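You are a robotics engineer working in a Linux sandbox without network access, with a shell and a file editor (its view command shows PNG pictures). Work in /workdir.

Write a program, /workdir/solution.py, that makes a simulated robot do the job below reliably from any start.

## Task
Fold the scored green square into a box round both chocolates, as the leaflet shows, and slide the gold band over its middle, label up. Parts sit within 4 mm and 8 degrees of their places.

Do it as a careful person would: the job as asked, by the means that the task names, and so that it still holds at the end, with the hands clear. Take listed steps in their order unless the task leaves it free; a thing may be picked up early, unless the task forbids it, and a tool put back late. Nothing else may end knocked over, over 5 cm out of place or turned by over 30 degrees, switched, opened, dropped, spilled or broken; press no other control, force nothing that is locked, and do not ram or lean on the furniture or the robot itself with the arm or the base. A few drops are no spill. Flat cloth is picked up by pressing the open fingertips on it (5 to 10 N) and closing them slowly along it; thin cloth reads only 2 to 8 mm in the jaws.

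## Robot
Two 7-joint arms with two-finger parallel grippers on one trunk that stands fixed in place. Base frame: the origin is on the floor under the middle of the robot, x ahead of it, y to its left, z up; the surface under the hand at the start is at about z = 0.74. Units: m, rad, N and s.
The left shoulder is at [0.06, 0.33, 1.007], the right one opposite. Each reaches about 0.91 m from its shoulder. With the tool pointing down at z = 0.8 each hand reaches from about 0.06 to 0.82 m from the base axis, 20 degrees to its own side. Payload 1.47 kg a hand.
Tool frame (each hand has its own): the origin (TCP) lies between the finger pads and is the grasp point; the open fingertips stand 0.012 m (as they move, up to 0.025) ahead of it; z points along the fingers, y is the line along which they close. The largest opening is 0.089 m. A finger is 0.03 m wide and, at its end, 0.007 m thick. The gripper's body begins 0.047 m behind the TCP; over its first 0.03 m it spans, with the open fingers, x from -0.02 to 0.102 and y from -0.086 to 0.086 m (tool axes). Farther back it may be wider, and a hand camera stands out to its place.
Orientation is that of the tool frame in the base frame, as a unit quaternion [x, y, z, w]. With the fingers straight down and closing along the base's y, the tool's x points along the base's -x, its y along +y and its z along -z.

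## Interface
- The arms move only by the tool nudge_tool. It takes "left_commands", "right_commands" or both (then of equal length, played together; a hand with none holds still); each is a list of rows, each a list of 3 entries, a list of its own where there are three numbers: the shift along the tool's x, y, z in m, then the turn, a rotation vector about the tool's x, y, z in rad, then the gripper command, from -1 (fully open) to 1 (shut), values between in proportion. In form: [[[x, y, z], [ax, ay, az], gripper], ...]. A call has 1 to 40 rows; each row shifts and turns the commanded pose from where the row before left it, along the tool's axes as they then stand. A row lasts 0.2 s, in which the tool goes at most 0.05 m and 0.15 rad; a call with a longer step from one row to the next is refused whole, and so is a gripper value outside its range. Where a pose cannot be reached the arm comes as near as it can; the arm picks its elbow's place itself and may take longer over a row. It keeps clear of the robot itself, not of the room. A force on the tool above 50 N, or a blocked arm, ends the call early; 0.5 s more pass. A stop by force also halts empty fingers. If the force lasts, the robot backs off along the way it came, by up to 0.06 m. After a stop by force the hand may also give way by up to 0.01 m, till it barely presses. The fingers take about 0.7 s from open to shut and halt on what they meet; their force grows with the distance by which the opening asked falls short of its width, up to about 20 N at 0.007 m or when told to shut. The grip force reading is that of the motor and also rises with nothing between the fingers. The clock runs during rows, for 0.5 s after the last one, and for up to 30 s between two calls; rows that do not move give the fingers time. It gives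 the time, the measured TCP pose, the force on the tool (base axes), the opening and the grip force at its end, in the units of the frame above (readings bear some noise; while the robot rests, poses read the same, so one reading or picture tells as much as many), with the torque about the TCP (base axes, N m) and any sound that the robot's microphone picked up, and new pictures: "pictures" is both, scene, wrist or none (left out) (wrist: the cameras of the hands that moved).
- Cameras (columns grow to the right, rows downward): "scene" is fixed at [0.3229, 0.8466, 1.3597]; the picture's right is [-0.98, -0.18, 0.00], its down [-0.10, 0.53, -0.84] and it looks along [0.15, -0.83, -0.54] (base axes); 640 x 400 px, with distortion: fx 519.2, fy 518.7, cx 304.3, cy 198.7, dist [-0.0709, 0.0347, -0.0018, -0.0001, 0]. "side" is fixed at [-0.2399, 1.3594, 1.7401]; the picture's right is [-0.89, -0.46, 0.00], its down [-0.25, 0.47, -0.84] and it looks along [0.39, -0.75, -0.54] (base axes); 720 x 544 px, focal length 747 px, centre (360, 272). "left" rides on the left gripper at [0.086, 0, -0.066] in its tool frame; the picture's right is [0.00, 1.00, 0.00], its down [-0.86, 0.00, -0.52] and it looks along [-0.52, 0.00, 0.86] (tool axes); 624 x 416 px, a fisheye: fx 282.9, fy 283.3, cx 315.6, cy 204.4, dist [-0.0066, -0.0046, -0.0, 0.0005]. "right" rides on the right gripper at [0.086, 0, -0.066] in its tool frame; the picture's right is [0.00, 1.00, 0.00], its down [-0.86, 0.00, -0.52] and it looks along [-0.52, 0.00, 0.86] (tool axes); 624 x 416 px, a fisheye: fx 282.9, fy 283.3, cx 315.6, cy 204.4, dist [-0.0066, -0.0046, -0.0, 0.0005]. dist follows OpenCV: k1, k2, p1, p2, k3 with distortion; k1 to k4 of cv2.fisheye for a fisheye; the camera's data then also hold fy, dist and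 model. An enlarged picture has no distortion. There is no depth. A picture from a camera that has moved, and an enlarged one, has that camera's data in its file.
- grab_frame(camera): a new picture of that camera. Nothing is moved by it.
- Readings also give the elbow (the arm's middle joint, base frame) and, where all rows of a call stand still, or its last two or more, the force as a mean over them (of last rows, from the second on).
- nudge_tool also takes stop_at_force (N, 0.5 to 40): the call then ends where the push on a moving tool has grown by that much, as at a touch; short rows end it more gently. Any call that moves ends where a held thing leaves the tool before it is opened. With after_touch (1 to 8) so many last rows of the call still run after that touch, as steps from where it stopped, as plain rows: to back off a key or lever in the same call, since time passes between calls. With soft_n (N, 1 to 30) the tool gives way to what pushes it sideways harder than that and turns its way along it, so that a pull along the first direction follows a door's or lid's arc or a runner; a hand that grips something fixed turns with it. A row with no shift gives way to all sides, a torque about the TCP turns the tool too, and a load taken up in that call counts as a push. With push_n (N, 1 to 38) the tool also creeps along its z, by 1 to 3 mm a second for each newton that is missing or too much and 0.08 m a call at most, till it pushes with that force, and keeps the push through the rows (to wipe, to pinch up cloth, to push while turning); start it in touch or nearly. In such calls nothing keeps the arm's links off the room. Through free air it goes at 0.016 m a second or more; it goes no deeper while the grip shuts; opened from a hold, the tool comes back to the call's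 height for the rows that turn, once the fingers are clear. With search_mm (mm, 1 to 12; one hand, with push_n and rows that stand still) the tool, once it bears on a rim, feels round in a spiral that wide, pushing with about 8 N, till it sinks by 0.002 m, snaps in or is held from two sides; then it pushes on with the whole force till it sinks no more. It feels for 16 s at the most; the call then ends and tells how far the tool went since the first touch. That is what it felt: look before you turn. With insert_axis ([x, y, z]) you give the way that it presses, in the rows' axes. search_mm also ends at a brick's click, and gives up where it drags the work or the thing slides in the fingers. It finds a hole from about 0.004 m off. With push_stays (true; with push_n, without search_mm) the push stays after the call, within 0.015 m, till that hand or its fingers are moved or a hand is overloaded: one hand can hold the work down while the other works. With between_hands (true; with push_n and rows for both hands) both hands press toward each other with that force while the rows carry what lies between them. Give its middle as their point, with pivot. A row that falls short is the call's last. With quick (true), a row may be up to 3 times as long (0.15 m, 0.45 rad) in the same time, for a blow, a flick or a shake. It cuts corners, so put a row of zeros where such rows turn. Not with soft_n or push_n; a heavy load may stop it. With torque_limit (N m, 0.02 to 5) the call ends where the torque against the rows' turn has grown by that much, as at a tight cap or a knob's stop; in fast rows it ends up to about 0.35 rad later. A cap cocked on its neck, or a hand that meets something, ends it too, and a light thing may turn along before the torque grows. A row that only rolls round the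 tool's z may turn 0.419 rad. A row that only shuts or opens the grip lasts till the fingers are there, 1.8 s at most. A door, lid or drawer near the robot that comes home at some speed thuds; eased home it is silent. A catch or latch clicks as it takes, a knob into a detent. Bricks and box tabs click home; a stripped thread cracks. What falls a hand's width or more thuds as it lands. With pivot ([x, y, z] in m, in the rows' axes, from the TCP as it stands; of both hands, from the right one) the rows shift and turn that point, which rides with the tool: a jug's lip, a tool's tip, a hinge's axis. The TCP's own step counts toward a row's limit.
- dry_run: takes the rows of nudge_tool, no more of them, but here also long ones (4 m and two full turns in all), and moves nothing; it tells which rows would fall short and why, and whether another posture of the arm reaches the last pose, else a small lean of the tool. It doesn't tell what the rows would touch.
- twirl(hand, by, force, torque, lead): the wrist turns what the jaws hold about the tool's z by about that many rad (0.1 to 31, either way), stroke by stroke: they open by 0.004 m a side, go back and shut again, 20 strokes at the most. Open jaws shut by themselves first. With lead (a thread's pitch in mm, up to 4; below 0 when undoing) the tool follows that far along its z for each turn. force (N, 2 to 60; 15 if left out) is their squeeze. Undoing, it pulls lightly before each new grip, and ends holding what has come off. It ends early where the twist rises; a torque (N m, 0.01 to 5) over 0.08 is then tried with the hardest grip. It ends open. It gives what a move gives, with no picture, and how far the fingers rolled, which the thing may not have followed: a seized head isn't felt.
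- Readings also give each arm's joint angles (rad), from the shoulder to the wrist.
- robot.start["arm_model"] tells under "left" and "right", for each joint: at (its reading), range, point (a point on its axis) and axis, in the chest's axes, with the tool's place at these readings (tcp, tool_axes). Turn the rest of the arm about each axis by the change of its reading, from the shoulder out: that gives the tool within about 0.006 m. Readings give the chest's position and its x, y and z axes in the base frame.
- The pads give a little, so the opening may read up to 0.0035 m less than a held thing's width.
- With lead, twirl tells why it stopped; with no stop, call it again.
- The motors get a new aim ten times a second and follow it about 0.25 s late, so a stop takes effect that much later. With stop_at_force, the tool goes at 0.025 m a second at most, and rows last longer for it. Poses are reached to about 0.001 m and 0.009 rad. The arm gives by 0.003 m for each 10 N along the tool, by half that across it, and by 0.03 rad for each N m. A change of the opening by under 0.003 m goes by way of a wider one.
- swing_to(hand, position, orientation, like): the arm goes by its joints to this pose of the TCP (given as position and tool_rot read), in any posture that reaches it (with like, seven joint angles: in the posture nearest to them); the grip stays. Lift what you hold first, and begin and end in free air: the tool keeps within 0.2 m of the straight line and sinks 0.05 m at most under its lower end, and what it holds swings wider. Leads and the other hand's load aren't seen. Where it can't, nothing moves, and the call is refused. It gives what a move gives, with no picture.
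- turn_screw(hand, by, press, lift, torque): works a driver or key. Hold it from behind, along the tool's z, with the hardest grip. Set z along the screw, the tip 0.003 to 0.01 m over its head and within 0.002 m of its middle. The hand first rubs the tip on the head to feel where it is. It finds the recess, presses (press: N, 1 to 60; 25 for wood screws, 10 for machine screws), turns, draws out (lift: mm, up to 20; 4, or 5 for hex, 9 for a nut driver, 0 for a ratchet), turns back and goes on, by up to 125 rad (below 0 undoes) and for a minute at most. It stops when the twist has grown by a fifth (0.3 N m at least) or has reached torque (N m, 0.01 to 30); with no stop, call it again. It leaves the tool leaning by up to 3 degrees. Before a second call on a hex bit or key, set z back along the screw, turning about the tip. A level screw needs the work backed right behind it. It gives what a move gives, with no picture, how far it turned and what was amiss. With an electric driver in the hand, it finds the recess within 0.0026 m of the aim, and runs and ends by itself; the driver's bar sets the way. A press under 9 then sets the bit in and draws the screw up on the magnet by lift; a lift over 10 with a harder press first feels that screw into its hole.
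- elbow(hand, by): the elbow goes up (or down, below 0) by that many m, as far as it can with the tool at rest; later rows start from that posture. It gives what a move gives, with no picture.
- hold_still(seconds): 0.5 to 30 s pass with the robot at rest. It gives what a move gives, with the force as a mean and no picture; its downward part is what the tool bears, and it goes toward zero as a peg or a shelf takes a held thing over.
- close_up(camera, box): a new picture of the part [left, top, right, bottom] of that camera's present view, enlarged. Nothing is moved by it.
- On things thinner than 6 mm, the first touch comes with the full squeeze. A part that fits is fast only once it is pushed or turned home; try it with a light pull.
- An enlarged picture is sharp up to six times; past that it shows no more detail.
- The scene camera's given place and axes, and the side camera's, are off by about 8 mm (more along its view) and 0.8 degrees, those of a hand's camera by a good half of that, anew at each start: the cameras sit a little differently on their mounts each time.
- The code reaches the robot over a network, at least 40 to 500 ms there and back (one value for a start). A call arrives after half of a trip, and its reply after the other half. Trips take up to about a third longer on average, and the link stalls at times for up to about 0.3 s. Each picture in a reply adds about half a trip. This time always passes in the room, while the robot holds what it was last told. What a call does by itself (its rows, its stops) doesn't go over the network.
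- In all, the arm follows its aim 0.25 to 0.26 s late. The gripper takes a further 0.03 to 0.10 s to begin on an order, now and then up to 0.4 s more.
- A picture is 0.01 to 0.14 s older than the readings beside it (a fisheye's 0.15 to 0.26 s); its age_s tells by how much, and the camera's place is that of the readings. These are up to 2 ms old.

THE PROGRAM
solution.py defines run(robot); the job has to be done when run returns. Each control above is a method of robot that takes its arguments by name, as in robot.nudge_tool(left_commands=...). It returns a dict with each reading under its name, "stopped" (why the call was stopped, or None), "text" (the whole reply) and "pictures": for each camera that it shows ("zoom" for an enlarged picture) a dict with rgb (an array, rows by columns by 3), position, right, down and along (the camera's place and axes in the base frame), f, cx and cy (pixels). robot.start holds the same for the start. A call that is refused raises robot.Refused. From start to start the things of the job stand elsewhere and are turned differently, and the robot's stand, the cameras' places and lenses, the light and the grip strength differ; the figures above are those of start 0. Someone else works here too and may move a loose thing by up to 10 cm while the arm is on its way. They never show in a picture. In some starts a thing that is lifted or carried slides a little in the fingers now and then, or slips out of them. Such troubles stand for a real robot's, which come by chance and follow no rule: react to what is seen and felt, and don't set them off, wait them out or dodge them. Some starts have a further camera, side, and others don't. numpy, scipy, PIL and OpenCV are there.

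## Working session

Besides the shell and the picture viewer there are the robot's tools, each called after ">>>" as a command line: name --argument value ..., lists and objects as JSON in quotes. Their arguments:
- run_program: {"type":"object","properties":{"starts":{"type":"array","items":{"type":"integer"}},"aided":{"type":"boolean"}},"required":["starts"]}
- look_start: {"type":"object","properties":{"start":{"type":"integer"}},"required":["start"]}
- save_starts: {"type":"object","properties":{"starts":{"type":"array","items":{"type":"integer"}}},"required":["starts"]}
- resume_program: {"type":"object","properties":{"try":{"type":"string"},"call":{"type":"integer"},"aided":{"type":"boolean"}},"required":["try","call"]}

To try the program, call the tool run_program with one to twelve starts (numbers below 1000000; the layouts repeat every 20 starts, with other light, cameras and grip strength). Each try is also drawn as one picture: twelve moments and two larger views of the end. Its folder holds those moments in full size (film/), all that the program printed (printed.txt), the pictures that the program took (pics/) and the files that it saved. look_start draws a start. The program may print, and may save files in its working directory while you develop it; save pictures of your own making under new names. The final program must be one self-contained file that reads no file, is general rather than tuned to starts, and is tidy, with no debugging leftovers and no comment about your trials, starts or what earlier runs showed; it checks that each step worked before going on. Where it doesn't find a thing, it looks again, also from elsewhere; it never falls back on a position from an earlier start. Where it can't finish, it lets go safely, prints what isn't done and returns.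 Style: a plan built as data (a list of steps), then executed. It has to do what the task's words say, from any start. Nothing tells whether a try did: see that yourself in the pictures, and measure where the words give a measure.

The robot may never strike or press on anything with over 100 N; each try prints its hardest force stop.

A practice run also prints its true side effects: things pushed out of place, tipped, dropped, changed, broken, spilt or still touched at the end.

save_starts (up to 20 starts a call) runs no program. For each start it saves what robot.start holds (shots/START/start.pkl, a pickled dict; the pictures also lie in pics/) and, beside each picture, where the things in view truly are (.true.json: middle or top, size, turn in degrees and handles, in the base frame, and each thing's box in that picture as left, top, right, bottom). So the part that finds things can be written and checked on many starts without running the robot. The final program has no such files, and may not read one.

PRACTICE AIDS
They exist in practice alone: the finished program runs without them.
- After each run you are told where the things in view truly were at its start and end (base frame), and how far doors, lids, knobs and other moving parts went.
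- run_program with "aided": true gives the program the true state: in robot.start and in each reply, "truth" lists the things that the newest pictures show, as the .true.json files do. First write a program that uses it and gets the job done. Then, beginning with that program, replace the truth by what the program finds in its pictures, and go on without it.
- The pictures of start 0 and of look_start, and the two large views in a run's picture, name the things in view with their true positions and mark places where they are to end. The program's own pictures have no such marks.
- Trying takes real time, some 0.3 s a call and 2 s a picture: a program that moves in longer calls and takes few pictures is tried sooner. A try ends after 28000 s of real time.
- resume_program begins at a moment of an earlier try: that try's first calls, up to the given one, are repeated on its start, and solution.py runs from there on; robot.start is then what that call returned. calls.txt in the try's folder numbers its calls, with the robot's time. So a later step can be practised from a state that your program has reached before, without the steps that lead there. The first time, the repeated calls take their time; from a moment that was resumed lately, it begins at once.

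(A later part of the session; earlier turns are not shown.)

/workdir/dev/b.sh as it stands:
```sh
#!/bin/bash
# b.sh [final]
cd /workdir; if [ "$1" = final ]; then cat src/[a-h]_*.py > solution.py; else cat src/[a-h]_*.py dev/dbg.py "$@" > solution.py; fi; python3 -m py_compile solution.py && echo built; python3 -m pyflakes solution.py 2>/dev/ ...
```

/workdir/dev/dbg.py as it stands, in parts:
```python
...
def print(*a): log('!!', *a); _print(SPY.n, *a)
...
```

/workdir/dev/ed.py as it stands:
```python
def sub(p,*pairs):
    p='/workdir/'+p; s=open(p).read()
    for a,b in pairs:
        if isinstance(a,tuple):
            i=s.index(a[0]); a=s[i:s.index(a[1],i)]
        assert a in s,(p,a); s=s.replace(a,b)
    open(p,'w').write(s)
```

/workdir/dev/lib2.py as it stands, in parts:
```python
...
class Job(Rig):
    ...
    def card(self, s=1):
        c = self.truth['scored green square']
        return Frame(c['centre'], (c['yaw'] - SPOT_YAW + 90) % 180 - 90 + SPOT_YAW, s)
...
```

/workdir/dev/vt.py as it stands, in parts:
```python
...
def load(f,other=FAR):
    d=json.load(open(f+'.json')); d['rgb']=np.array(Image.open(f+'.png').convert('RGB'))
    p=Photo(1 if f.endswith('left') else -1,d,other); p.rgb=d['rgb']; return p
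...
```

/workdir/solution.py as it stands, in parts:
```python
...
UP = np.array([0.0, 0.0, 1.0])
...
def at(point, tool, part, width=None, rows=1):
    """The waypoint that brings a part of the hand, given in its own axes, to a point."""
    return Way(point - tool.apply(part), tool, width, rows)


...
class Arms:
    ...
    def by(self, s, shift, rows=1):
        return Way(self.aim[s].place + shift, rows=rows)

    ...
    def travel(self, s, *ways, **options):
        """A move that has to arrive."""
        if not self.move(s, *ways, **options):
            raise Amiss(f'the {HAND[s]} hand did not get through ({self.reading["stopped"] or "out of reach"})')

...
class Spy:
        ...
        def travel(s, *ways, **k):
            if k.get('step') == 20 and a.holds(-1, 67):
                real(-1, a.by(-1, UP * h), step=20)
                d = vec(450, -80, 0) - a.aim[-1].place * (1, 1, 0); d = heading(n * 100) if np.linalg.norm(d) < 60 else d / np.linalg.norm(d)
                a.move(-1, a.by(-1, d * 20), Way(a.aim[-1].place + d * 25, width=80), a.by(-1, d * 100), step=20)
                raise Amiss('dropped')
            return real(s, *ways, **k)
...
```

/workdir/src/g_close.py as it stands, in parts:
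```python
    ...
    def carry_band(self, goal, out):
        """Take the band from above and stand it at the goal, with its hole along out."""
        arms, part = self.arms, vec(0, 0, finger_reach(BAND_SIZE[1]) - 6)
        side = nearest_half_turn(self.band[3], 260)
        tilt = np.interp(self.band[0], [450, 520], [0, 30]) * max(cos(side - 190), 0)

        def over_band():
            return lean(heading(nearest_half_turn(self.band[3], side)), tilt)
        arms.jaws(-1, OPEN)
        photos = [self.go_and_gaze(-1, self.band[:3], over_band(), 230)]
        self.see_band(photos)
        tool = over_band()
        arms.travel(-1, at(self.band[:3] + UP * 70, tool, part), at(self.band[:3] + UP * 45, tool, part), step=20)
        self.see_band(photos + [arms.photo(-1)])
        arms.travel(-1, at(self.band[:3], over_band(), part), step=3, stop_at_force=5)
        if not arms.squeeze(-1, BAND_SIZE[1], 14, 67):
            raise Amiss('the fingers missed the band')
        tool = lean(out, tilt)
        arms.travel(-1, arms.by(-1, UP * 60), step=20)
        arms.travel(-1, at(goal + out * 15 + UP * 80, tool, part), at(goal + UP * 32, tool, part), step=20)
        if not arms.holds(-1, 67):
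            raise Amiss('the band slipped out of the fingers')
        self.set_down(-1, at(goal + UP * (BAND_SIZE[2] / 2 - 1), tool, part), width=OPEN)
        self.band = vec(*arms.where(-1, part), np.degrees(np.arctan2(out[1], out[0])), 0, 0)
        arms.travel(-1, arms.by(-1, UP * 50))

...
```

```bash
cd /workdir && python3 - <<'E'
import json,glob
for s in range(20):
    out={}
    for f in glob.glob(f'shots/{s}/pics/*.true.json'):
        for t in json.load(open(f))['things']:
            if t['name'] in('gold paper band','scored green square'): out[t['name'][:4]]=(t['centre'][:2],t['yaw'])
    print(s,out)
E
grep -n "WORK" src/*.py | head; grep -n "def free_place" -A16 src/e_job.py; grep -n "BAND_SIZE *=" src/*.py
```

```text
0 {'scor': ([0.494, 0.251], 82.0), 'gold': ([0.381, -0.065], 91.0)}
1 {'scor': ([0.492, 0.241], -19.0), 'gold': ([0.38, -0.011], 38.0)}
2 {'scor': ([0.348, 0.141], 67.0), 'gold': ([0.34, -0.015], -33.0)}
3 {'scor': ([0.459, 0.186], 7.0), 'gold': ([0.377, 0.007], 5.0)}
4 {'scor': ([0.31, 0.282], 45.0), 'gold': ([0.389, 0.07], -9.0)}
5 {'scor': ([0.312, 0.187], -146.0), 'gold': ([0.328, -0.185], 168.0)}
6 {'scor': ([0.468, 0.176], -175.0), 'gold': ([0.353, -0.163], 150.0)}
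7 {'scor': ([0.474, 0.137], -160.0), 'gold': ([0.367, 0.048], 23.0)}
8 {'scor': ([0.493, 0.22], -122.0), 'gold': ([0.605, 0.116], -39.0)}
9 {'scor': ([0.418, 0.191], 173.0), 'gold': ([0.534, 0.031], 35.0)}
10 {'scor': ([0.433, 0.111], -177.0), 'gold': ([0.516, -0.155], 131.0)}
11 {'scor': ([0.445, 0.076], -134.0), 'gold': ([0.377, -0.285], -92.0)}
12 {'scor': ([0.469, 0.272], 178.0), 'gold': ([0.385, 0.052], 134.0)}
13 {'scor': ([0.463, 0.179], 149.0), 'gold': ([0.353, -0.153], -105.0)}
14 {'scor': ([0.368, 0.345], 88.0), 'gold': ([0.52, 0.029], -110.0)}
15 {'scor': ([0.519, 0.09], 100.0), 'gold': ([0.389, -0.268], -34.0)}
16 {'scor': ([0.475, 0.127], -151.0), 'gold': ([0.256, 0.077], 168.0)}
17 {'scor': ([0.362, 0.199], 77.0), 'gold': ([0.472, -0.246], 6.0)}
18 {'scor': ([0.4, 0.193], 87.0), 'gold': ([0.293, -0.147], 123.0)}
19 {'scor': ([0.411, 0.171], 172.0), 'gold': ([0.558, 0.17], -38.0)}
241:    def free_place(self, near, margin):
242-        others = [other for other in self.loose + band_parts(self.band) if np.linalg.norm((other - near)[:2]) > 30]
243-        places = [vec(x, y, TABLE) for x in range(350, 540, 20) for y in range(-200, 120, 20)]
244-        places = [place for place in places if not in_the_way(place, self.card, margin + 15)
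245-                  and np.linalg.norm(place[:2] - self.card[:2]) > 125 + margin
246-                  and all(np.linalg.norm((place - other)[:2]) > 65 + margin for other in others)]
247-        if not places:
248-            raise Amiss('there is no free place on the table')
249-        return min(places, key=lambda place: np.linalg.norm(place[:2] - MIDWAY) + 2 * max(-place[1], 0))
250-
251-    def move_chocolate_aside(self, index):
252-        s = 1 if self.loose[index][1] > 150 else -1
253-        goal = self.free_place(self.loose[index], 20) + UP * 9
254-        self.go_home(-s)
255-        part = self.grasp_chocolate(s, self.loose[index])
256-        tool = lean(own_side(s, 20), CHOCOLATE_LEAN)
257-        self.arms.travel(s, at(goal + UP * 85, tool, part))
```

```bash
cd /workdir && grep -n "def in_the_way" -B14 -A14 src/e_job.py; grep -n "BAND_SIZE" src/b_vision.py | head -3
```

```text
19-def resting(s):
20-    return lean(own_side(s, 10), LOOKOUTS[s][0][1])
21-
22-
23-def gazing(point, tool, distance):
24-    """The waypoint from which a hand's camera looks at a point."""
25-    return at(point, tool, CAMERA + GAZE * distance)
26-
27-
28-def handy(s, point):
29-    """Whether a thing is within a hand's easy reach; the left one does not reach across the robot's middle."""
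30-    return np.linalg.norm((point - SHOULDER[s])[:2]) < 740 and (s < 0 or point[1] > -5)
31-
32-
33:def in_the_way(point, card, margin):
34-    """Whether a thing lies where the card will be drawn along, or where the hands will work on it."""
35-    x, y, _ = Frame(*SPOT).local(point)
36-    path = np.linalg.norm(np.linspace(card[:2], SPOT[:2], 20) - point[:2], axis=1)
37-    return (np.hypot(x, y) < 140 + margin or (abs(x) < 185 + margin and abs(y) < 50 + margin)
38-            or path.min() < min(100 + margin, path[0] - 10))
39-
40-
41-class Job:
42-    """What is known of the things, and the moves that the plan is made of."""
43-
44-    def __init__(self, robot):
45-        self.arms, self.eyes = Arms(robot), Eyes()
46-        self.folds = dict(zip(HINGES, FLAT))
47-        self.card = self.band = None
22:BAND_SIZE, LABEL_RADIUS = vec(26, 72, 34.5), 17
57:    faces = [np.array([(-1, *a), (1, *a), (1, *b), (-1, *b)]) * BAND_SIZE / 2 for a, b in zip(ring, ring[1:] + ring[:1])]
58:    label = CIRCLE * LABEL_RADIUS + UP * BAND_SIZE[2] / 2
```

```bash
cd /workdir && python3 - <<'E'
import sys; sys.path.insert(0,'dev')
from ed import sub
sub('src/g_close.py',
("""        arms.travel(-1, arms.by(-1, UP * 60), step=20)
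        arms.travel(-1, at(goal + out * 15 + UP * 80, tool, part), at(goal + UP * 32, tool, part), step=20)
""","""        way = np.linspace(self.band[:2], goal[:2], 20)
        lift = 34 if np.linalg.norm(way - self.card[:2], axis=1).min() > 115 else 60
        arms.travel(-1, arms.by(-1, UP * lift), step=20)
        arms.travel(-1, at(goal + out * 15 + UP * (lift + 18), tool, part), at(goal + UP * 32, tool, part), step=20)
"""),
('''"""Take the band from above and stand it at the goal, with its hole along out."""''',
 '''"""Take the band from above, carry it low unless the card is near, and stand it at the goal with its hole along out."""'''))
E
dev/b.sh final; cp solution.py dev/final_v3.py; wc -l solution.py; grep -n "open(\|np.save\|imwrite\|truth\|pickle" solution.py
```

```text
built
1479 solution.py
```

>>> run_program --starts '[70,71,72,73,74,75,76,77,78,79]'

```text
start 70: the program ran to its end; ended at 1226 s after 623 calls; force stops 0; side effects: none; picture: runs/055_start70/film.png
truly, at the start (base frame, m): scored green square middle [0.433, 0.111, 0.741], turned -177.0 degrees; gold paper band middle [0.516, -0.155, 0.762], turned 131.0 degrees; round chocolate middle [0.535, -0.05, 0.749], turned 43.0 degrees; round chocolate middle [0.439, -0.081, 0.752], turned 15.0 degrees; swap trimmings board middle [0.41, -0.189, 0.743], turned -81.0 degrees; scored green square front point middle [0.429, 0.184, 0.751], turned to 16.0 degrees (shut 86.0, open 0.0); scored green square front wall middle [0.431, 0.156, 0.743], turned to 9.0 degrees (shut 90.0, open 0.0); scored green square right front tab middle [0.376, 0.146, 0.746], turned to 22.0 degrees (shut 90.0, open 0.0); scored green square left front tab middle [0.486, 0.152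, 0.746], turned to 22.0 degrees (shut 90.0, open 0.0); scored green square right point middle [0.352, 0.106, 0.749], turned to 16.0 degrees (shut 90.0, open 0.0); scored green square right wall middle [0.375, 0.108, 0.743], turned to 8.9 degrees (shut 90.0, open 0.0); scored green square left point middle [0.514, 0.115, 0.749], turned to 16.0 degrees (shut 90.0, open 0.0); scored green square left wall middle [0.491, 0.114, 0.743], turned to 8.9 degrees (shut 90.0, open 0.0); scored green square right back tab middle [0.38, 0.069, 0.746], turned to 22.0 degrees (shut 90.0, open 0.0); scored green square back wall middle [0.436, 0.065, 0.743], turned to 9.0 degrees (shut 90.0, open 0.0); scored green square left back tab middle [0.491, 0.075, 0.746], turned to 22.0 degrees (shut 90.0, open 0.0)
truly, at the end (base frame, m): scored green square middle [0.419, 0.307, 0.742], turned 104.0 degrees; gold paper band middle [0.419, 0.308, 0.758], turned 103.0 degrees; round chocolate middle [0.416, 0.328, 0.751], turned 46.0 degrees; round chocolate middle [0.425, 0.285, 0.751], turned 36.0 degrees; scored green square right point middle [0.411, 0.339, 0.768], turned to 87.0 degrees (shut 90.0, open 0.0); scored green square right wall middle [0.408, 0.35, 0.755], turned to 90.7 degrees (shut 90.0, open 0.0); scored green square left point middle [0.427, 0.274, 0.768], turned to 87.8 degrees (shut 90.0, open 0.0); scored green square left wall middle [0.429, 0.263, 0.755], turned to 89.9 degrees (shut 90.0, open 0.0); scored green square right front tab middle [0.439, 0.349, 0.752], turned to 89.7 degrees (shut 90.0, open 0.0); scored green square left back tab middle [0.398, 0.264, 0.753], turned to 90.0 degrees (shut 90.0, open 0.0); scored green square right back tab middle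 [0.38, 0.334, 0.752], turned to 89.9 degrees (shut 90.0, open 0.0); scored green square left front tab middle [0.457, 0.279, 0.753], turned to 89.7 degrees (shut 90.0, open 0.0); scored green square front point middle [0.435, 0.311, 0.771], turned to 82.9 degrees (shut 86.0, open 0.0); scored green square back point middle [0.403, 0.303, 0.77], turned to 87.4 degrees (shut 90.0, open 0.0); scored green square front wall middle [0.449, 0.314, 0.755], turned to 91.0 degrees (shut 90.0, open 0.0); scored green square back wall middle [0.388, 0.299, 0.755], turned to 91.0 degrees (shut 90.0, open 0.0)
truly, parts that move: scored green square front point turns from 86 (shut) to 0 (open) degrees: 16 at the start, -7.4 to 87.4 on the way, 82.9 at the end; scored green square front wall turns from 90 (shut) to 0 (open) degrees: 9 at the start, 0.4 to 131 on the way, 91 at the end; scored green square right front tab turns from 90 (shut) to 0 (open) degrees: 22 at the start, 22 to 141 on the way, 89.7 at the end; scored green square left front tab turns from 90 (shut) to 0 (open) degrees: 22 at the start, 22 to 141.1 on the way, 89.7 at the end; scored green square right point turns from 90 (shut) to 0 (open) degrees: 16 at the start, 16 to 110.7 on the way, 87 at the end; scored green square right wall turns from 90 (shut) to 0 (open) degrees: 8.9 at the start, 4.2 to 96.3 on the way, 90.7 at the end; scored green square left point turns from 90 (shut) to 0 (open) degrees: 16 at the start, 16 to 109.3 on the way, 87.8 at the end; scored green square left wall turns from 90 (shut) to 0 (open) degrees: 8.9 at the start, 4.1 to 96.5 on the way, 89.9 at the end
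The box is folded round both chocolates, with the band on its middle.

start 71: the program ran to its end; ended at 1006 s after 558 calls; force stops 0; side effects: none; picture: runs/055_start71/film.png
truly, at the start (base frame, m): scored green square middle [0.445, 0.076, 0.741], turned -134.0 degrees; gold paper band middle [0.377, -0.285, 0.758], turned -92.0 degrees; round chocolate middle [0.65, -0.193, 0.749], turned -162.0 degrees; round chocolate middle [0.47, -0.103, 0.755], turned -80.0 degrees; scored green square left point middle [0.501, 0.135, 0.749], turned to 16.0 degrees (shut 90.0, open 0.0); scored green square left back tab middle [0.511, 0.089, 0.746], turned to 22.0 degrees (shut 90.0, open 0.0); scored green square left wall middle [0.485, 0.118, 0.743], turned to 8.9 degrees (shut 90.0, open 0.0); scored green square left front tab middle [0.455, 0.143, 0.746], turned to 22.0 degrees (shut 90.0, open 0.0); scored green square back point middle [0.497, 0.026, 0.751], turned to 16.0 degrees (shut 90.0, open 0.0); scored green square back wall middle [0.477, 0.045, 0.743], turned to 9.0 degrees (shut 90.0, open 0.0); scored green square front point middle [0.392, 0.127, 0.751], turned to 16.0 degrees (shut 86.0, open 0.0); scored green square front wall middle [0.412, 0.108, 0.743], turned to 9.0 degrees (shut 90.0, open 0.0); scored green square right back tab middle [0.434, 0.01, 0.746], turned to 22.0 degrees (shut 90.0, open 0.0); scored green square right wall middle [0.404, 0.035, 0.743], turned to 8.9 degrees (shut 90.0, open 0.0); scored green square right front tab middle [0.378, 0.064, 0.746], turned to 22.0 degrees (shut 90.0, open 0.0); scored green square right point middle [0.388, 0.018, 0.749], turned to 16.0 degrees (shut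 90.0, open 0.0)
truly, at the end (base frame, m): scored green square middle [0.417, 0.311, 0.742], turned -75.0 degrees; gold paper band middle [0.418, 0.312, 0.758], turned -76.0 degrees; round chocolate middle [0.423, 0.289, 0.751], turned -90.0 degrees; round chocolate middle [0.412, 0.331, 0.751], turned -83.0 degrees; scored green square left point middle [0.408, 0.342, 0.768], turned to 86.0 degrees (shut 90.0, open 0.0); scored green square left wall middle [0.405, 0.354, 0.755], turned to 91.6 degrees (shut 90.0, open 0.0); scored green square right point middle [0.426, 0.278, 0.768], turned to 88.3 degrees (shut 90.0, open 0.0); scored green square right wall middle [0.429, 0.267, 0.755], turned to 89.4 degrees (shut 90.0, open 0.0); scored green square left back tab middle [0.437, 0.353, 0.752], turned to 89.7 degrees (shut 90.0, open 0.0); scored green square left front tab middle [0.378, 0.337, 0.752], turned to 89.7 degrees (shut 90.0, open 0.0); scored green square right front tab middle [0.397, 0.268, 0.753], turned to 89.7 degrees (shut 90.0, open 0.0); scored green square right back tab middle [0.456, 0.284, 0.753], turned to 89.7 degrees (shut 90.0, open 0.0); scored green square back point middle [0.433, 0.315, 0.771], turned to 82.9 degrees (shut 90.0, open 0.0); scored green square front point middle [0.401, 0.306, 0.77], turned to 87.5 degrees (shut 86.0, open 0.0); scored green square back wall middle [0.448, 0.319, 0.755], turned to 91.0 degrees (shut 90.0, open 0.0); scored green square front wall middle [0.386, 0.302, 0.755], turned to 91.0 degrees (shut 90.0, open 0.0)
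truly, parts that move: scored green square left point turns from 90 (shut) to 0 (open) degrees: 16 at the start, 16 to 110.3 on the way, 86 at the end; scored green square left back tab turns from 90 (shut) to 0 (open) degrees: 22 at the start, 22 to 138.2 on the way, 89.7 at the end; scored green square left wall turns from 90 (shut) to 0 (open) degrees: 8.9 at the start, 4.7 to 96.2 on the way, 91.6 at the end; scored green square left front tab turns from 90 (shut) to 0 (open) degrees: 22 at the start, 22 to 137.7 on the way, 89.7 at the end; scored green square back point turns from 90 (shut) to 0 (open) degrees: 16 at the start, 2.4 to 87.9 on the way, 82.9 at the end; scored green square back wall turns from 90 (shut) to 0 (open) degrees: 9 at the start, 2.2 to 128.1 on the way, 91 at the end; scored green square front point turns from 86 (shut) to 0 (open) degrees: 16 at the start, 1.4 to 90.7 on the way, 87.5 at the end; scored green square front wall turns from 90 (shut) to 0 (open) degrees: 9 at the start, 2.1 to 128.4 on the way, 91 at the end
The box is folded round both chocolates, with the band on its middle.

start 72: the program ran to its end; ended at 962 s after 580 calls; force stops 0; side effects: none; picture: runs/055_start72/film.png
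truly, at the start (base frame, m): scored green square middle [0.469, 0.271, 0.741], turned 178.0 degrees; gold paper band middle [0.385, 0.052, 0.763], turned 134.0 degrees; round chocolate middle [0.397, -0.116, 0.755], turned -151.0 degrees; round chocolate middle [0.509, 0.138, 0.749], turned -58.0 degrees; scored green square front point middle [0.472, 0.344, 0.751], turned to 16.0 degrees (shut 86.0, open 0.0); scored green square front wall middle [0.471, 0.317, 0.743], turned to 9.0 degrees (shut 90.0, open 0.0); scored green square left front tab middle [0.526, 0.308, 0.746], turned to 22.0 degrees (shut 90.0, open 0.0); scored green square right front tab middle [0.415, 0.312, 0.746], turned to 22.0 degrees (shut 90.0, open 0.0); scored green square left point middle [0.55, 0.268, 0.749], turned to 16.0 degrees (shut 90.0, open 0.0); scored green square left wall middle [0.527, 0.269, 0.743], turned to 8.9 degrees (shut 90.0, open 0.0); scored green square right wall middle [0.411, 0.274, 0.743], turned to 8.9 degrees (shut 90.0, open 0.0); scored green square right point middle [0.388, 0.274, 0.749], turned to 16.0 degrees (shut 90.0, open 0.0); scored green square left back tab middle [0.523, 0.231, 0.746], turned to 22.0 degrees (shut 90.0, open 0.0); scored green square right back tab middle [0.412, 0.235, 0.746], turned to 22.0 degrees (shut 90.0, open 0.0); scored green square back wall middle [0.467, 0.226, 0.743], turned to 9.0 degrees (shut 90.0, open 0.0); scored green square back point middle [0.466, 0.199, 0.751], turned to 16.0 degrees (shut 90.0, open 0.0)
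truly, at the end (base frame, m): scored green square middle [0.418, 0.314, 0.742], turned 103.0 degrees; gold paper band middle [0.416, 0.315, 0.758], turned 102.0 degrees; round chocolate middle [0.422, 0.291, 0.751], turned -131.0 degrees; round chocolate middle [0.413, 0.336, 0.751], turned -58.0 degrees; scored green square right point middle [0.41, 0.345, 0.768], turned to 85.2 degrees (shut 90.0, open 0.0); scored green square right wall middle [0.408, 0.357, 0.755], turned to 92.4 degrees (shut 90.0, open 0.0); scored green square right front tab middle [0.439, 0.356, 0.752], turned to 89.8 degrees (shut 90.0, open 0.0); scored green square right back tab middle [0.38, 0.342, 0.752], turned to 89.8 degrees (shut 90.0, open 0.0); scored green square left point middle [0.425, 0.281, 0.768], turned to 87.1 degrees (shut 90.0, open 0.0); scored green square left wall middle [0.428, 0.27, 0.755], turned to 90.5 degrees (shut 90.0, open 0.0); scored green square left back tab middle [0.396, 0.272, 0.752], turned to 89.8 degrees (shut 90.0, open 0.0); scored green square front point middle [0.434, 0.318, 0.771], turned to 82.9 degrees (shut 86.0, open 0.0); scored green square back point middle [0.402, 0.31, 0.77], turned to 87.4 degrees (shut 90.0, open 0.0); scored green square left front tab middle [0.456, 0.286, 0.752], turned to 89.8 degrees (shut 90.0, open 0.0); swap trimmings board middle [0.425, -0.051, 0.743], turned -96.0 degrees; scored green square front wall middle [0.449, 0.321, 0.755], turned to 91.0 degrees (shut 90.0, open 0.0)
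truly, parts that move: scored green square front point turns from 86 (shut) to 0 (open) degrees: 16 at the start, -7.4 to 87.9 on the way, 82.9 at the end; scored green square front wall turns from 90 (shut) to 0 (open) degrees: 9 at the start, 1.8 to 132.4 on the way, 91 at the end; scored green square left front tab turns from 90 (shut) to 0 (open) degrees: 22 at the start, 22 to 143.3 on the way, 89.8 at the end; scored green square right front tab turns from 90 (shut) to 0 (open) degrees: 22 at the start, 22 to 143.2 on the way, 89.8 at the end; scored green square left point turns from 90 (shut) to 0 (open) degrees: 16 at the start, 16 to 109.7 on the way, 87.1 at the end; scored green square left wall turns from 90 (shut) to 0 (open) degrees: 8.9 at the start, 4.5 to 96.3 on the way, 90.5 at the end; scored green square right wall turns from 90 (shut) to 0 (open) degrees: 8.9 at the start, 0.1 to 96.1 on the way, 92.4 at the end; scored green square right point turns from 90 (shut) to 0 (open) degrees: 16 at the start, 16 to 111.2 on the way, 85.2 at the end
The box is folded round both chocolates, with the band on its middle.

start 73: the program ran to its end; ended at 1042 s after 553 calls; force stops 0; side effects: none; picture: runs/055_start73/film.png
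truly, at the start (base frame, m): scored green square middle [0.463, 0.179, 0.741], turned 149.0 degrees; gold paper band middle [0.353, -0.153, 0.764], turned -105.0 degrees; round chocolate middle [0.315, -0.039, 0.755], turned -152.0 degrees; round chocolate middle [0.277, 0.148, 0.749], turned 179.0 degrees; swap trimmings board middle [0.396, -0.1, 0.743], turned -89.0 degrees; scored green square front point middle [0.5, 0.242, 0.751], turned to 16.0 degrees (shut 86.0, open 0.0); scored green square right front tab middle [0.435, 0.241, 0.746], turned to 22.0 degrees (shut 90.0, open 0.0); scored green square right point middle [0.393, 0.221, 0.749], turned to 16.0 degrees (shut 90.0, open 0.0); scored green square front wall middle [0.486, 0.219, 0.743], turned to 9.0 degrees (shut 90.0, open 0.0); scored green square right wall middle [0.413, 0.209, 0.743], turned to 8.9 degrees (shut 90.0, open 0.0); scored green square left front tab middle [0.53, 0.184, 0.746], turned to 22.0 degrees (shut 90.0, open 0.0); scored green square right back tab middle [0.396, 0.175, 0.746], turned to 22.0 degrees (shut 90.0, open 0.0); scored green square back point middle [0.425, 0.117, 0.751], turned to 16.0 degrees (shut 90.0, open 0.0); scored green square left wall middle [0.513, 0.15, 0.743], turned to 8.9 degrees (shut 90.0, open 0.0); scored green square back wall middle [0.439, 0.14, 0.743], turned to 9.0 degrees (shut 90.0, open 0.0); scored green square left back tab middle [0.491, 0.118, 0.746], turned to 22.0 degrees (shut 90.0, open 0.0)
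truly, at the end (base frame, m): scored green square middle [0.418, 0.305, 0.742], turned 105.0 degrees; gold paper band middle [0.419, 0.305, 0.758], turned -76.0 degrees; round chocolate middle [0.423, 0.283, 0.751], turned -143.0 degrees; round chocolate middle [0.413, 0.324, 0.751], turned -135.0 degrees; scored green square right point middle [0.409, 0.336, 0.768], turned to 84.5 degrees (shut 90.0, open 0.0); scored green square left point middle [0.426, 0.274, 0.768], turned to 84.8 degrees (shut 90.0, open 0.0); scored green square left wall middle [0.429, 0.262, 0.755], turned to 92.8 degrees (shut 90.0, open 0.0); scored green square right wall middle [0.406, 0.348, 0.755], turned to 93.1 degrees (shut 90.0, open 0.0); scored green square left back tab middle [0.397, 0.263, 0.752], turned to 89.8 degrees (shut 90.0, open 0.0); scored green square right front tab middle [0.438, 0.347, 0.752], turned to 89.6 degrees (shut 90.0, open 0.0); scored green square right back tab middle [0.379, 0.331, 0.752], turned to 89.8 degrees (shut 90.0, open 0.0); scored green square left front tab middle [0.456, 0.278, 0.752], turned to 89.7 degrees (shut 90.0, open 0.0); scored green square front point middle [0.434, 0.309, 0.771], turned to 82.9 degrees (shut 86.0, open 0.0); scored green square back point middle [0.402, 0.301, 0.77], turned to 87.4 degrees (shut 90.0, open 0.0); scored green square back wall middle [0.387, 0.297, 0.755], turned to 91.0 degrees (shut 90.0, open 0.0); scored green square front wall middle [0.448, 0.313, 0.755], turned to 91.0 degrees (shut 90.0, open 0.0)
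truly, parts that move: scored green square front point turns from 86 (shut) to 0 (open) degrees: 16 at the start, 6.8 to 87.5 on the way, 82.9 at the end; scored green square right front tab turns from 90 (shut) to 0 (open) degrees: 22 at the start, 22 to 134.6 on the way, 89.6 at the end; scored green square right point turns from 90 (shut) to 0 (open) degrees: 16 at the start, 16 to 111 on the way, 84.5 at the end; scored green square front wall turns from 90 (shut) to 0 (open) degrees: 9 at the start, 2 to 124 on the way, 91 at the end; scored green square right wall turns from 90 (shut) to 0 (open) degrees: 8.9 at the start, 2 to 96.3 on the way, 93.1 at the end; scored green square left front tab turns from 90 (shut) to 0 (open) degrees: 22 at the start, 22 to 134.5 on the way, 89.7 at the end; scored green square right back tab turns from 90 (shut) to 0 (open) degrees: 22 at the start, 22 to 139.7 on the way, 89.8 at the end; scored green square back point turns from 90 (shut) to 0 (open) degrees: 16 at the start, -0.8 to 89.6 on the way, 87.4 at the end
The box is folded round both chocolates, with the band on its middle.

start 74: the program ran to its end; ended at 925 s after 549 calls; force stops 0; side effects: none; picture: runs/055_start74/film.png
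truly, at the start (base frame, m): scored green square middle [0.368, 0.345, 0.741], turned 88.0 degrees; gold paper band middle [0.52, 0.029, 0.761], turned -110.0 degrees; round chocolate middle [0.407, 0.2, 0.749], turned -81.0 degrees; round chocolate middle [0.474, 0.206, 0.749], turned -50.0 degrees; swap trimmings board middle [0.387, -0.001, 0.743], turned -102.0 degrees; scored green square right point middle [0.371, 0.426, 0.749], turned to 16.0 degrees (shut 90.0, open 0.0); scored green square right front tab middle [0.408, 0.399, 0.746], turned to 22.0 degrees (shut 90.0, open 0.0); scored green square right wall middle [0.37, 0.403, 0.743], turned to 8.9 degrees (shut 90.0, open 0.0); scored green square right back tab middle [0.331, 0.401, 0.746], turned to 22.0 degrees (shut 90.0, open 0.0); scored green square front point middle [0.441, 0.342, 0.751], turned to 16.0 degrees (shut 86.0, open 0.0); scored green square front wall middle [0.413, 0.343, 0.743], turned to 9.0 degrees (shut 90.0, open 0.0); scored green square left point middle [0.365, 0.264, 0.749], turned to 16.0 degrees (shut 90.0, open 0.0); scored green square left front tab middle [0.404, 0.288, 0.746], turned to 22.0 degrees (shut 90.0, open 0.0); scored green square back point middle [0.295, 0.347, 0.751], turned to 16.0 degrees (shut 90.0, open 0.0); scored green square back wall middle [0.322, 0.346, 0.743], turned to 9.0 degrees (shut 90.0, open 0.0); scored green square left wall middle [0.366, 0.287, 0.743], turned to 8.9 degrees (shut 90.0, open 0.0)
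truly, at the end (base frame, m): scored green square middle [0.418, 0.307, 0.742], turned 103.0 degrees; gold paper band middle [0.419, 0.309, 0.758], turned -77.0 degrees; round chocolate middle [0.424, 0.286, 0.751], turned -13.0 degrees; round chocolate middle [0.415, 0.329, 0.751], turned 49.0 degrees; scored green square right point middle [0.411, 0.339, 0.768], turned to 85.8 degrees (shut 90.0, open 0.0); scored green square right wall middle [0.408, 0.35, 0.755], turned to 91.8 degrees (shut 90.0, open 0.0); scored green square left point middle [0.426, 0.275, 0.768], turned to 85.7 degrees (shut 90.0, open 0.0); swap trimmings board middle [0.387, -0.001, 0.743], turned -102.0 degrees; scored green square left wall middle [0.429, 0.264, 0.755], turned to 91.9 degrees (shut 90.0, open 0.0); scored green square right front tab middle [0.44, 0.349, 0.752], turned to 89.7 degrees (shut 90.0, open 0.0); scored green square left back tab middle [0.397, 0.265, 0.752], turned to 89.7 degrees (shut 90.0, open 0.0); scored green square right back tab middle [0.38, 0.335, 0.752], turned to 89.7 degrees (shut 90.0, open 0.0); scored green square left front tab middle [0.456, 0.279, 0.752], turned to 89.6 degrees (shut 90.0, open 0.0); scored green square front point middle [0.435, 0.311, 0.771], turned to 82.9 degrees (shut 86.0, open 0.0); scored green square back point middle [0.402, 0.303, 0.77], turned to 87.5 degrees (shut 90.0, open 0.0); scored green square front wall middle [0.449, 0.314, 0.755], turned to 91.0 degrees (shut 90.0, open 0.0)
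truly, parts that move: scored green square right point turns from 90 (shut) to 0 (open) degrees: 16 at the start, 16 to 108.8 on the way, 85.8 at the end; scored green square right front tab turns from 90 (shut) to 0 (open) degrees: 22 at the start, 22 to 139.6 on the way, 89.7 at the end; scored green square right wall turns from 90 (shut) to 0 (open) degrees: 8.9 at the start, 4.5 to 96.7 on the way, 91.8 at the end; scored green square right back tab turns from 90 (shut) to 0 (open) degrees: 22 at the start, 22 to 145.8 on the way, 89.7 at the end; scored green square front point turns from 86 (shut) to 0 (open) degrees: 16 at the start, -0.6 to 88.3 on the way, 82.9 at the end; scored green square front wall turns from 90 (shut) to 0 (open) degrees: 9 at the start, -0.1 to 129.7 on the way, 91 at the end; scored green square left point turns from 90 (shut) to 0 (open) degrees: 16 at the start, 16 to 107.2 on the way, 85.7 at the end; scored green square left front tab turns from 90 (shut) to 0 (open) degrees: 22 at the start, 22 to 139.4 on the way, 89.6 at the end
The box is folded round both chocolates, with the band on its middle.

start 75: the program ran to its end; ended at 1010 s after 561 calls; force stops 0; side effects: none; picture: runs/055_start75/film.png
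truly, at the start (base frame, m): scored green square middle [0.519, 0.09, 0.741], turned 100.0 degrees; gold paper band middle [0.389, -0.268, 0.762], turned -34.0 degrees; round chocolate middle [0.611, -0.074, 0.749], turned 80.0 degrees; round chocolate middle [0.422, -0.119, 0.755], turned 102.0 degrees; scored green square back point middle [0.447, 0.077, 0.751], turned to 16.0 degrees (shut 90.0, open 0.0); scored green square right back tab middle [0.471, 0.138, 0.746], turned to 22.0 degrees (shut 90.0, open 0.0); scored green square back wall middle [0.474, 0.082, 0.743], turned to 9.0 degrees (shut 90.0, open 0.0); scored green square right point middle [0.505, 0.17, 0.749], turned to 16.0 degrees (shut 90.0, open 0.0); swap trimmings board middle [0.494, -0.173, 0.743], turned -88.0 degrees; scored green square right wall middle [0.509, 0.147, 0.743], turned to 8.9 degrees (shut 90.0, open 0.0); scored green square left back tab middle [0.491, 0.029, 0.746], turned to 22.0 degrees (shut 90.0, open 0.0); scored green square right front tab middle [0.547, 0.152, 0.746], turned to 22.0 degrees (shut 90.0, open 0.0); scored green square left wall middle [0.53, 0.033, 0.743], turned to 8.9 degrees (shut 90.0, open 0.0); scored green square front wall middle [0.564, 0.099, 0.743], turned to 9.0 degrees (shut 90.0, open 0.0); scored green square left point middle [0.534, 0.011, 0.749], turned to 16.0 degrees (shut 90.0, open 0.0); scored green square front point middle [0.591, 0.103, 0.751], turned to 16.0 degrees (shut 86.0, open 0.0)
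truly, at the end (base frame, m): scored green square middle [0.414, 0.308, 0.742], turned 102.0 degrees; gold paper band middle [0.415, 0.309, 0.758], turned -79.0 degrees; round chocolate middle [0.41, 0.328, 0.751], turned 120.0 degrees; round chocolate middle [0.418, 0.286, 0.751], turned 123.0 degrees; scored green square right point middle [0.408, 0.339, 0.768], turned to 84.6 degrees (shut 90.0, open 0.0); scored green square right wall middle [0.405, 0.351, 0.755], turned to 93.0 degrees (shut 90.0, open 0.0); scored green square left point middle [0.421, 0.276, 0.768], turned to 86.4 degrees (shut 90.0, open 0.0); scored green square left wall middle [0.423, 0.264, 0.755], turned to 91.3 degrees (shut 90.0, open 0.0); scored green square right front tab middle [0.437, 0.349, 0.752], turned to 89.8 degrees (shut 90.0, open 0.0); scored green square right back tab middle [0.377, 0.337, 0.752], turned to 89.9 degrees (shut 90.0, open 0.0); scored green square left back tab middle [0.392, 0.267, 0.752], turned to 90.0 degrees (shut 90.0, open 0.0); scored green square left front tab middle [0.451, 0.279, 0.752], turned to 89.9 degrees (shut 90.0, open 0.0); scored green square front point middle [0.43, 0.311, 0.771], turned to 82.8 degrees (shut 86.0, open 0.0); scored green square back point middle [0.398, 0.305, 0.77], turned to 87.4 degrees (shut 90.0, open 0.0); scored green square front wall middle [0.445, 0.314, 0.755], turned to 91.0 degrees (shut 90.0, open 0.0); scored green square back wall middle [0.383, 0.302, 0.755], turned to 91.0 degrees (shut 90.0, open 0.0)
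truly, parts that move: scored green square back point turns from 90 (shut) to 0 (open) degrees: 16 at the start, -10.6 to 88.2 on the way, 87.4 at the end; scored green square right back tab turns from 90 (shut) to 0 (open) degrees: 22 at the start, 22 to 147.6 on the way, 89.9 at the end; scored green square back wall turns from 90 (shut) to 0 (open) degrees: 9 at the start, 0.7 to 136.7 on the way, 91 at the end; scored green square right point turns from 90 (shut) to 0 (open) degrees: 16 at the start, 16 to 110 on the way, 84.6 at the end; scored green square right wall turns from 90 (shut) to 0 (open) degrees: 8.9 at the start, 3.4 to 96.4 on the way, 93 at the end; scored green square left back tab turns from 90 (shut) to 0 (open) degrees: 22 at the start, 22 to 147.6 on the way, 90 at the end; scored green square right front tab turns from 90 (shut) to 0 (open) degrees: 22 at the start, 22 to 143.1 on the way, 89.8 at the end; scored green square left wall turns from 90 (shut) to 0 (open) degrees: 8.9 at the start, 4.7 to 96.4 on the way, 91.3 at the end
The box is folded round both chocolates, with the band on its middle.

start 76: the program ran to its end; ended at 1100 s after 593 calls; force stops 0; side effects: none; picture: runs/055_start76/film.png
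truly, at the start (base frame, m): scored green square middle [0.475, 0.127, 0.741], turned -151.0 degrees; gold paper band middle [0.256, 0.077, 0.758], turned 168.0 degrees; round chocolate middle [0.368, 0.044, 0.749], turned -170.0 degrees; round chocolate middle [0.536, -0.163, 0.749], turned -140.0 degrees; scored green square front point middle [0.439, 0.191, 0.751], turned to 16.0 degrees (shut 86.0, open 0.0); scored green square front wall middle [0.453, 0.167, 0.743], turned to 9.0 degrees (shut 90.0, open 0.0); scored green square right front tab middle [0.408, 0.134, 0.746], turned to 22.0 degrees (shut 90.0, open 0.0); scored green square left front tab middle [0.505, 0.188, 0.746], turned to 22.0 degrees (shut 90.0, open 0.0); scored green square right point middle [0.404, 0.087, 0.749], turned to 16.0 degrees (shut 90.0, open 0.0); scored green square right wall middle [0.425, 0.099, 0.743], turned to 8.9 degrees (shut 90.0, open 0.0); scored green square left point middle [0.546, 0.167, 0.749], turned to 16.0 degrees (shut 90.0, open 0.0); scored green square left wall middle [0.526, 0.155, 0.743], turned to 8.9 degrees (shut 90.0, open 0.0); swap trimmings board middle [0.396, -0.14, 0.743], turned -87.0 degrees; scored green square right back tab middle [0.446, 0.066, 0.746], turned to 22.0 degrees (shut 90.0, open 0.0); scored green square back wall middle [0.497, 0.087, 0.743], turned to 9.0 degrees (shut 90.0, open 0.0); scored green square left back tab middle [0.542, 0.121, 0.746], turned to 22.0 degrees (shut 90.0, open 0.0)
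truly, at the end (base frame, m): scored green square middle [0.423, 0.305, 0.742], turned -77.0 degrees; gold paper band middle [0.421, 0.305, 0.758], turned 102.0 degrees; round chocolate middle [0.418, 0.326, 0.751], turned -127.0 degrees; round chocolate middle [0.428, 0.283, 0.751], turned -117.0 degrees; scored green square right point middle [0.431, 0.272, 0.768], turned to 86.9 degrees (shut 90.0, open 0.0); scored green square right wall middle [0.433, 0.261, 0.755], turned to 90.8 degrees (shut 90.0, open 0.0); scored green square left point middle [0.416, 0.337, 0.768], turned to 86.2 degrees (shut 90.0, open 0.0); scored green square left wall middle [0.413, 0.348, 0.755], turned to 91.5 degrees (shut 90.0, open 0.0); scored green square right front tab middle [0.402, 0.263, 0.752], turned to 89.7 degrees (shut 90.0, open 0.0); scored green square right back tab middle [0.461, 0.276, 0.752], turned to 89.7 degrees (shut 90.0, open 0.0); scored green square left back tab middle [0.445, 0.346, 0.752], turned to 89.8 degrees (shut 90.0, open 0.0); scored green square left front tab middle [0.385, 0.333, 0.752], turned to 89.7 degrees (shut 90.0, open 0.0); scored green square front point middle [0.407, 0.301, 0.77], turned to 87.4 degrees (shut 86.0, open 0.0); scored green square back point middle [0.439, 0.308, 0.771], turned to 82.9 degrees (shut 90.0, open 0.0); scored green square front wall middle [0.392, 0.297, 0.755], turned to 91.0 degrees (shut 90.0, open 0.0); scored green square back wall middle [0.454, 0.312, 0.755], turned to 91.0 degrees (shut 90.0, open 0.0)
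truly, parts that move: scored green square front point turns from 86 (shut) to 0 (open) degrees: 16 at the start, -4.7 to 90.4 on the way, 87.4 at the end; scored green square front wall turns from 90 (shut) to 0 (open) degrees: 9 at the start, 1.9 to 130.4 on the way, 91 at the end; scored green square right front tab turns from 90 (shut) to 0 (open) degrees: 22 at the start, 22 to 139.2 on the way, 89.7 at the end; scored green square left front tab turns from 90 (shut) to 0 (open) degrees: 22 at the start, 22 to 139.6 on the way, 89.7 at the end; scored green square right point turns from 90 (shut) to 0 (open) degrees: 16 at the start, 16 to 109.6 on the way, 86.9 at the end; scored green square right wall turns from 90 (shut) to 0 (open) degrees: 8.9 at the start, 4.8 to 96.3 on the way, 90.8 at the end; scored green square left point turns from 90 (shut) to 0 (open) degrees: 16 at the start, 16 to 110.8 on the way, 86.2 at the end; scored green square left wall turns from 90 (shut) to 0 (open) degrees: 8.9 at the start, 4 to 96.1 on the way, 91.5 at the end
slide the band on: the band is no longer where it was seen, label up
The box is folded round both chocolates, with the band on its middle.

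start 77: the program ran to its end; ended at 999 s after 587 calls; force stops 0; side effects: none; picture: runs/055_start77/film.png
truly, at the start (base frame, m): scored green square middle [0.362, 0.199, 0.741], turned 77.0 degrees; gold paper band middle [0.472, -0.246, 0.758], turned 6.0 degrees; round chocolate middle [0.464, -0.087, 0.755], turned -8.0 degrees; round chocolate middle [0.337, -0.197, 0.753], turned 91.0 degrees; scored green square left point middle [0.343, 0.12, 0.749], turned to 16.0 degrees (shut 90.0, open 0.0); swap trimmings board middle [0.392, -0.089, 0.743], turned -77.0 degrees; scored green square left front tab middle [0.387, 0.137, 0.746], turned to 22.0 degrees (shut 90.0, open 0.0); scored green square left wall middle [0.349, 0.143, 0.743], turned to 8.9 degrees (shut 90.0, open 0.0); scored green square front point middle [0.433, 0.183, 0.751], turned to 16.0 degrees (shut 86.0, open 0.0); scored green square left back tab middle [0.312, 0.154, 0.746], turned to 22.0 degrees (shut 90.0, open 0.0); scored green square front wall middle [0.406, 0.189, 0.743], turned to 9.0 degrees (shut 90.0, open 0.0); scored green square back point middle [0.291, 0.216, 0.751], turned to 16.0 degrees (shut 90.0, open 0.0); scored green square back wall middle [0.317, 0.21, 0.743], turned to 9.0 degrees (shut 90.0, open 0.0); scored green square right front tab middle [0.412, 0.244, 0.746], turned to 22.0 degrees (shut 90.0, open 0.0); scored green square right wall middle [0.375, 0.256, 0.743], turned to 8.9 degrees (shut 90.0, open 0.0); scored green square right back tab middle [0.337, 0.262, 0.746], turned to 22.0 degrees (shut 90.0, open 0.0)
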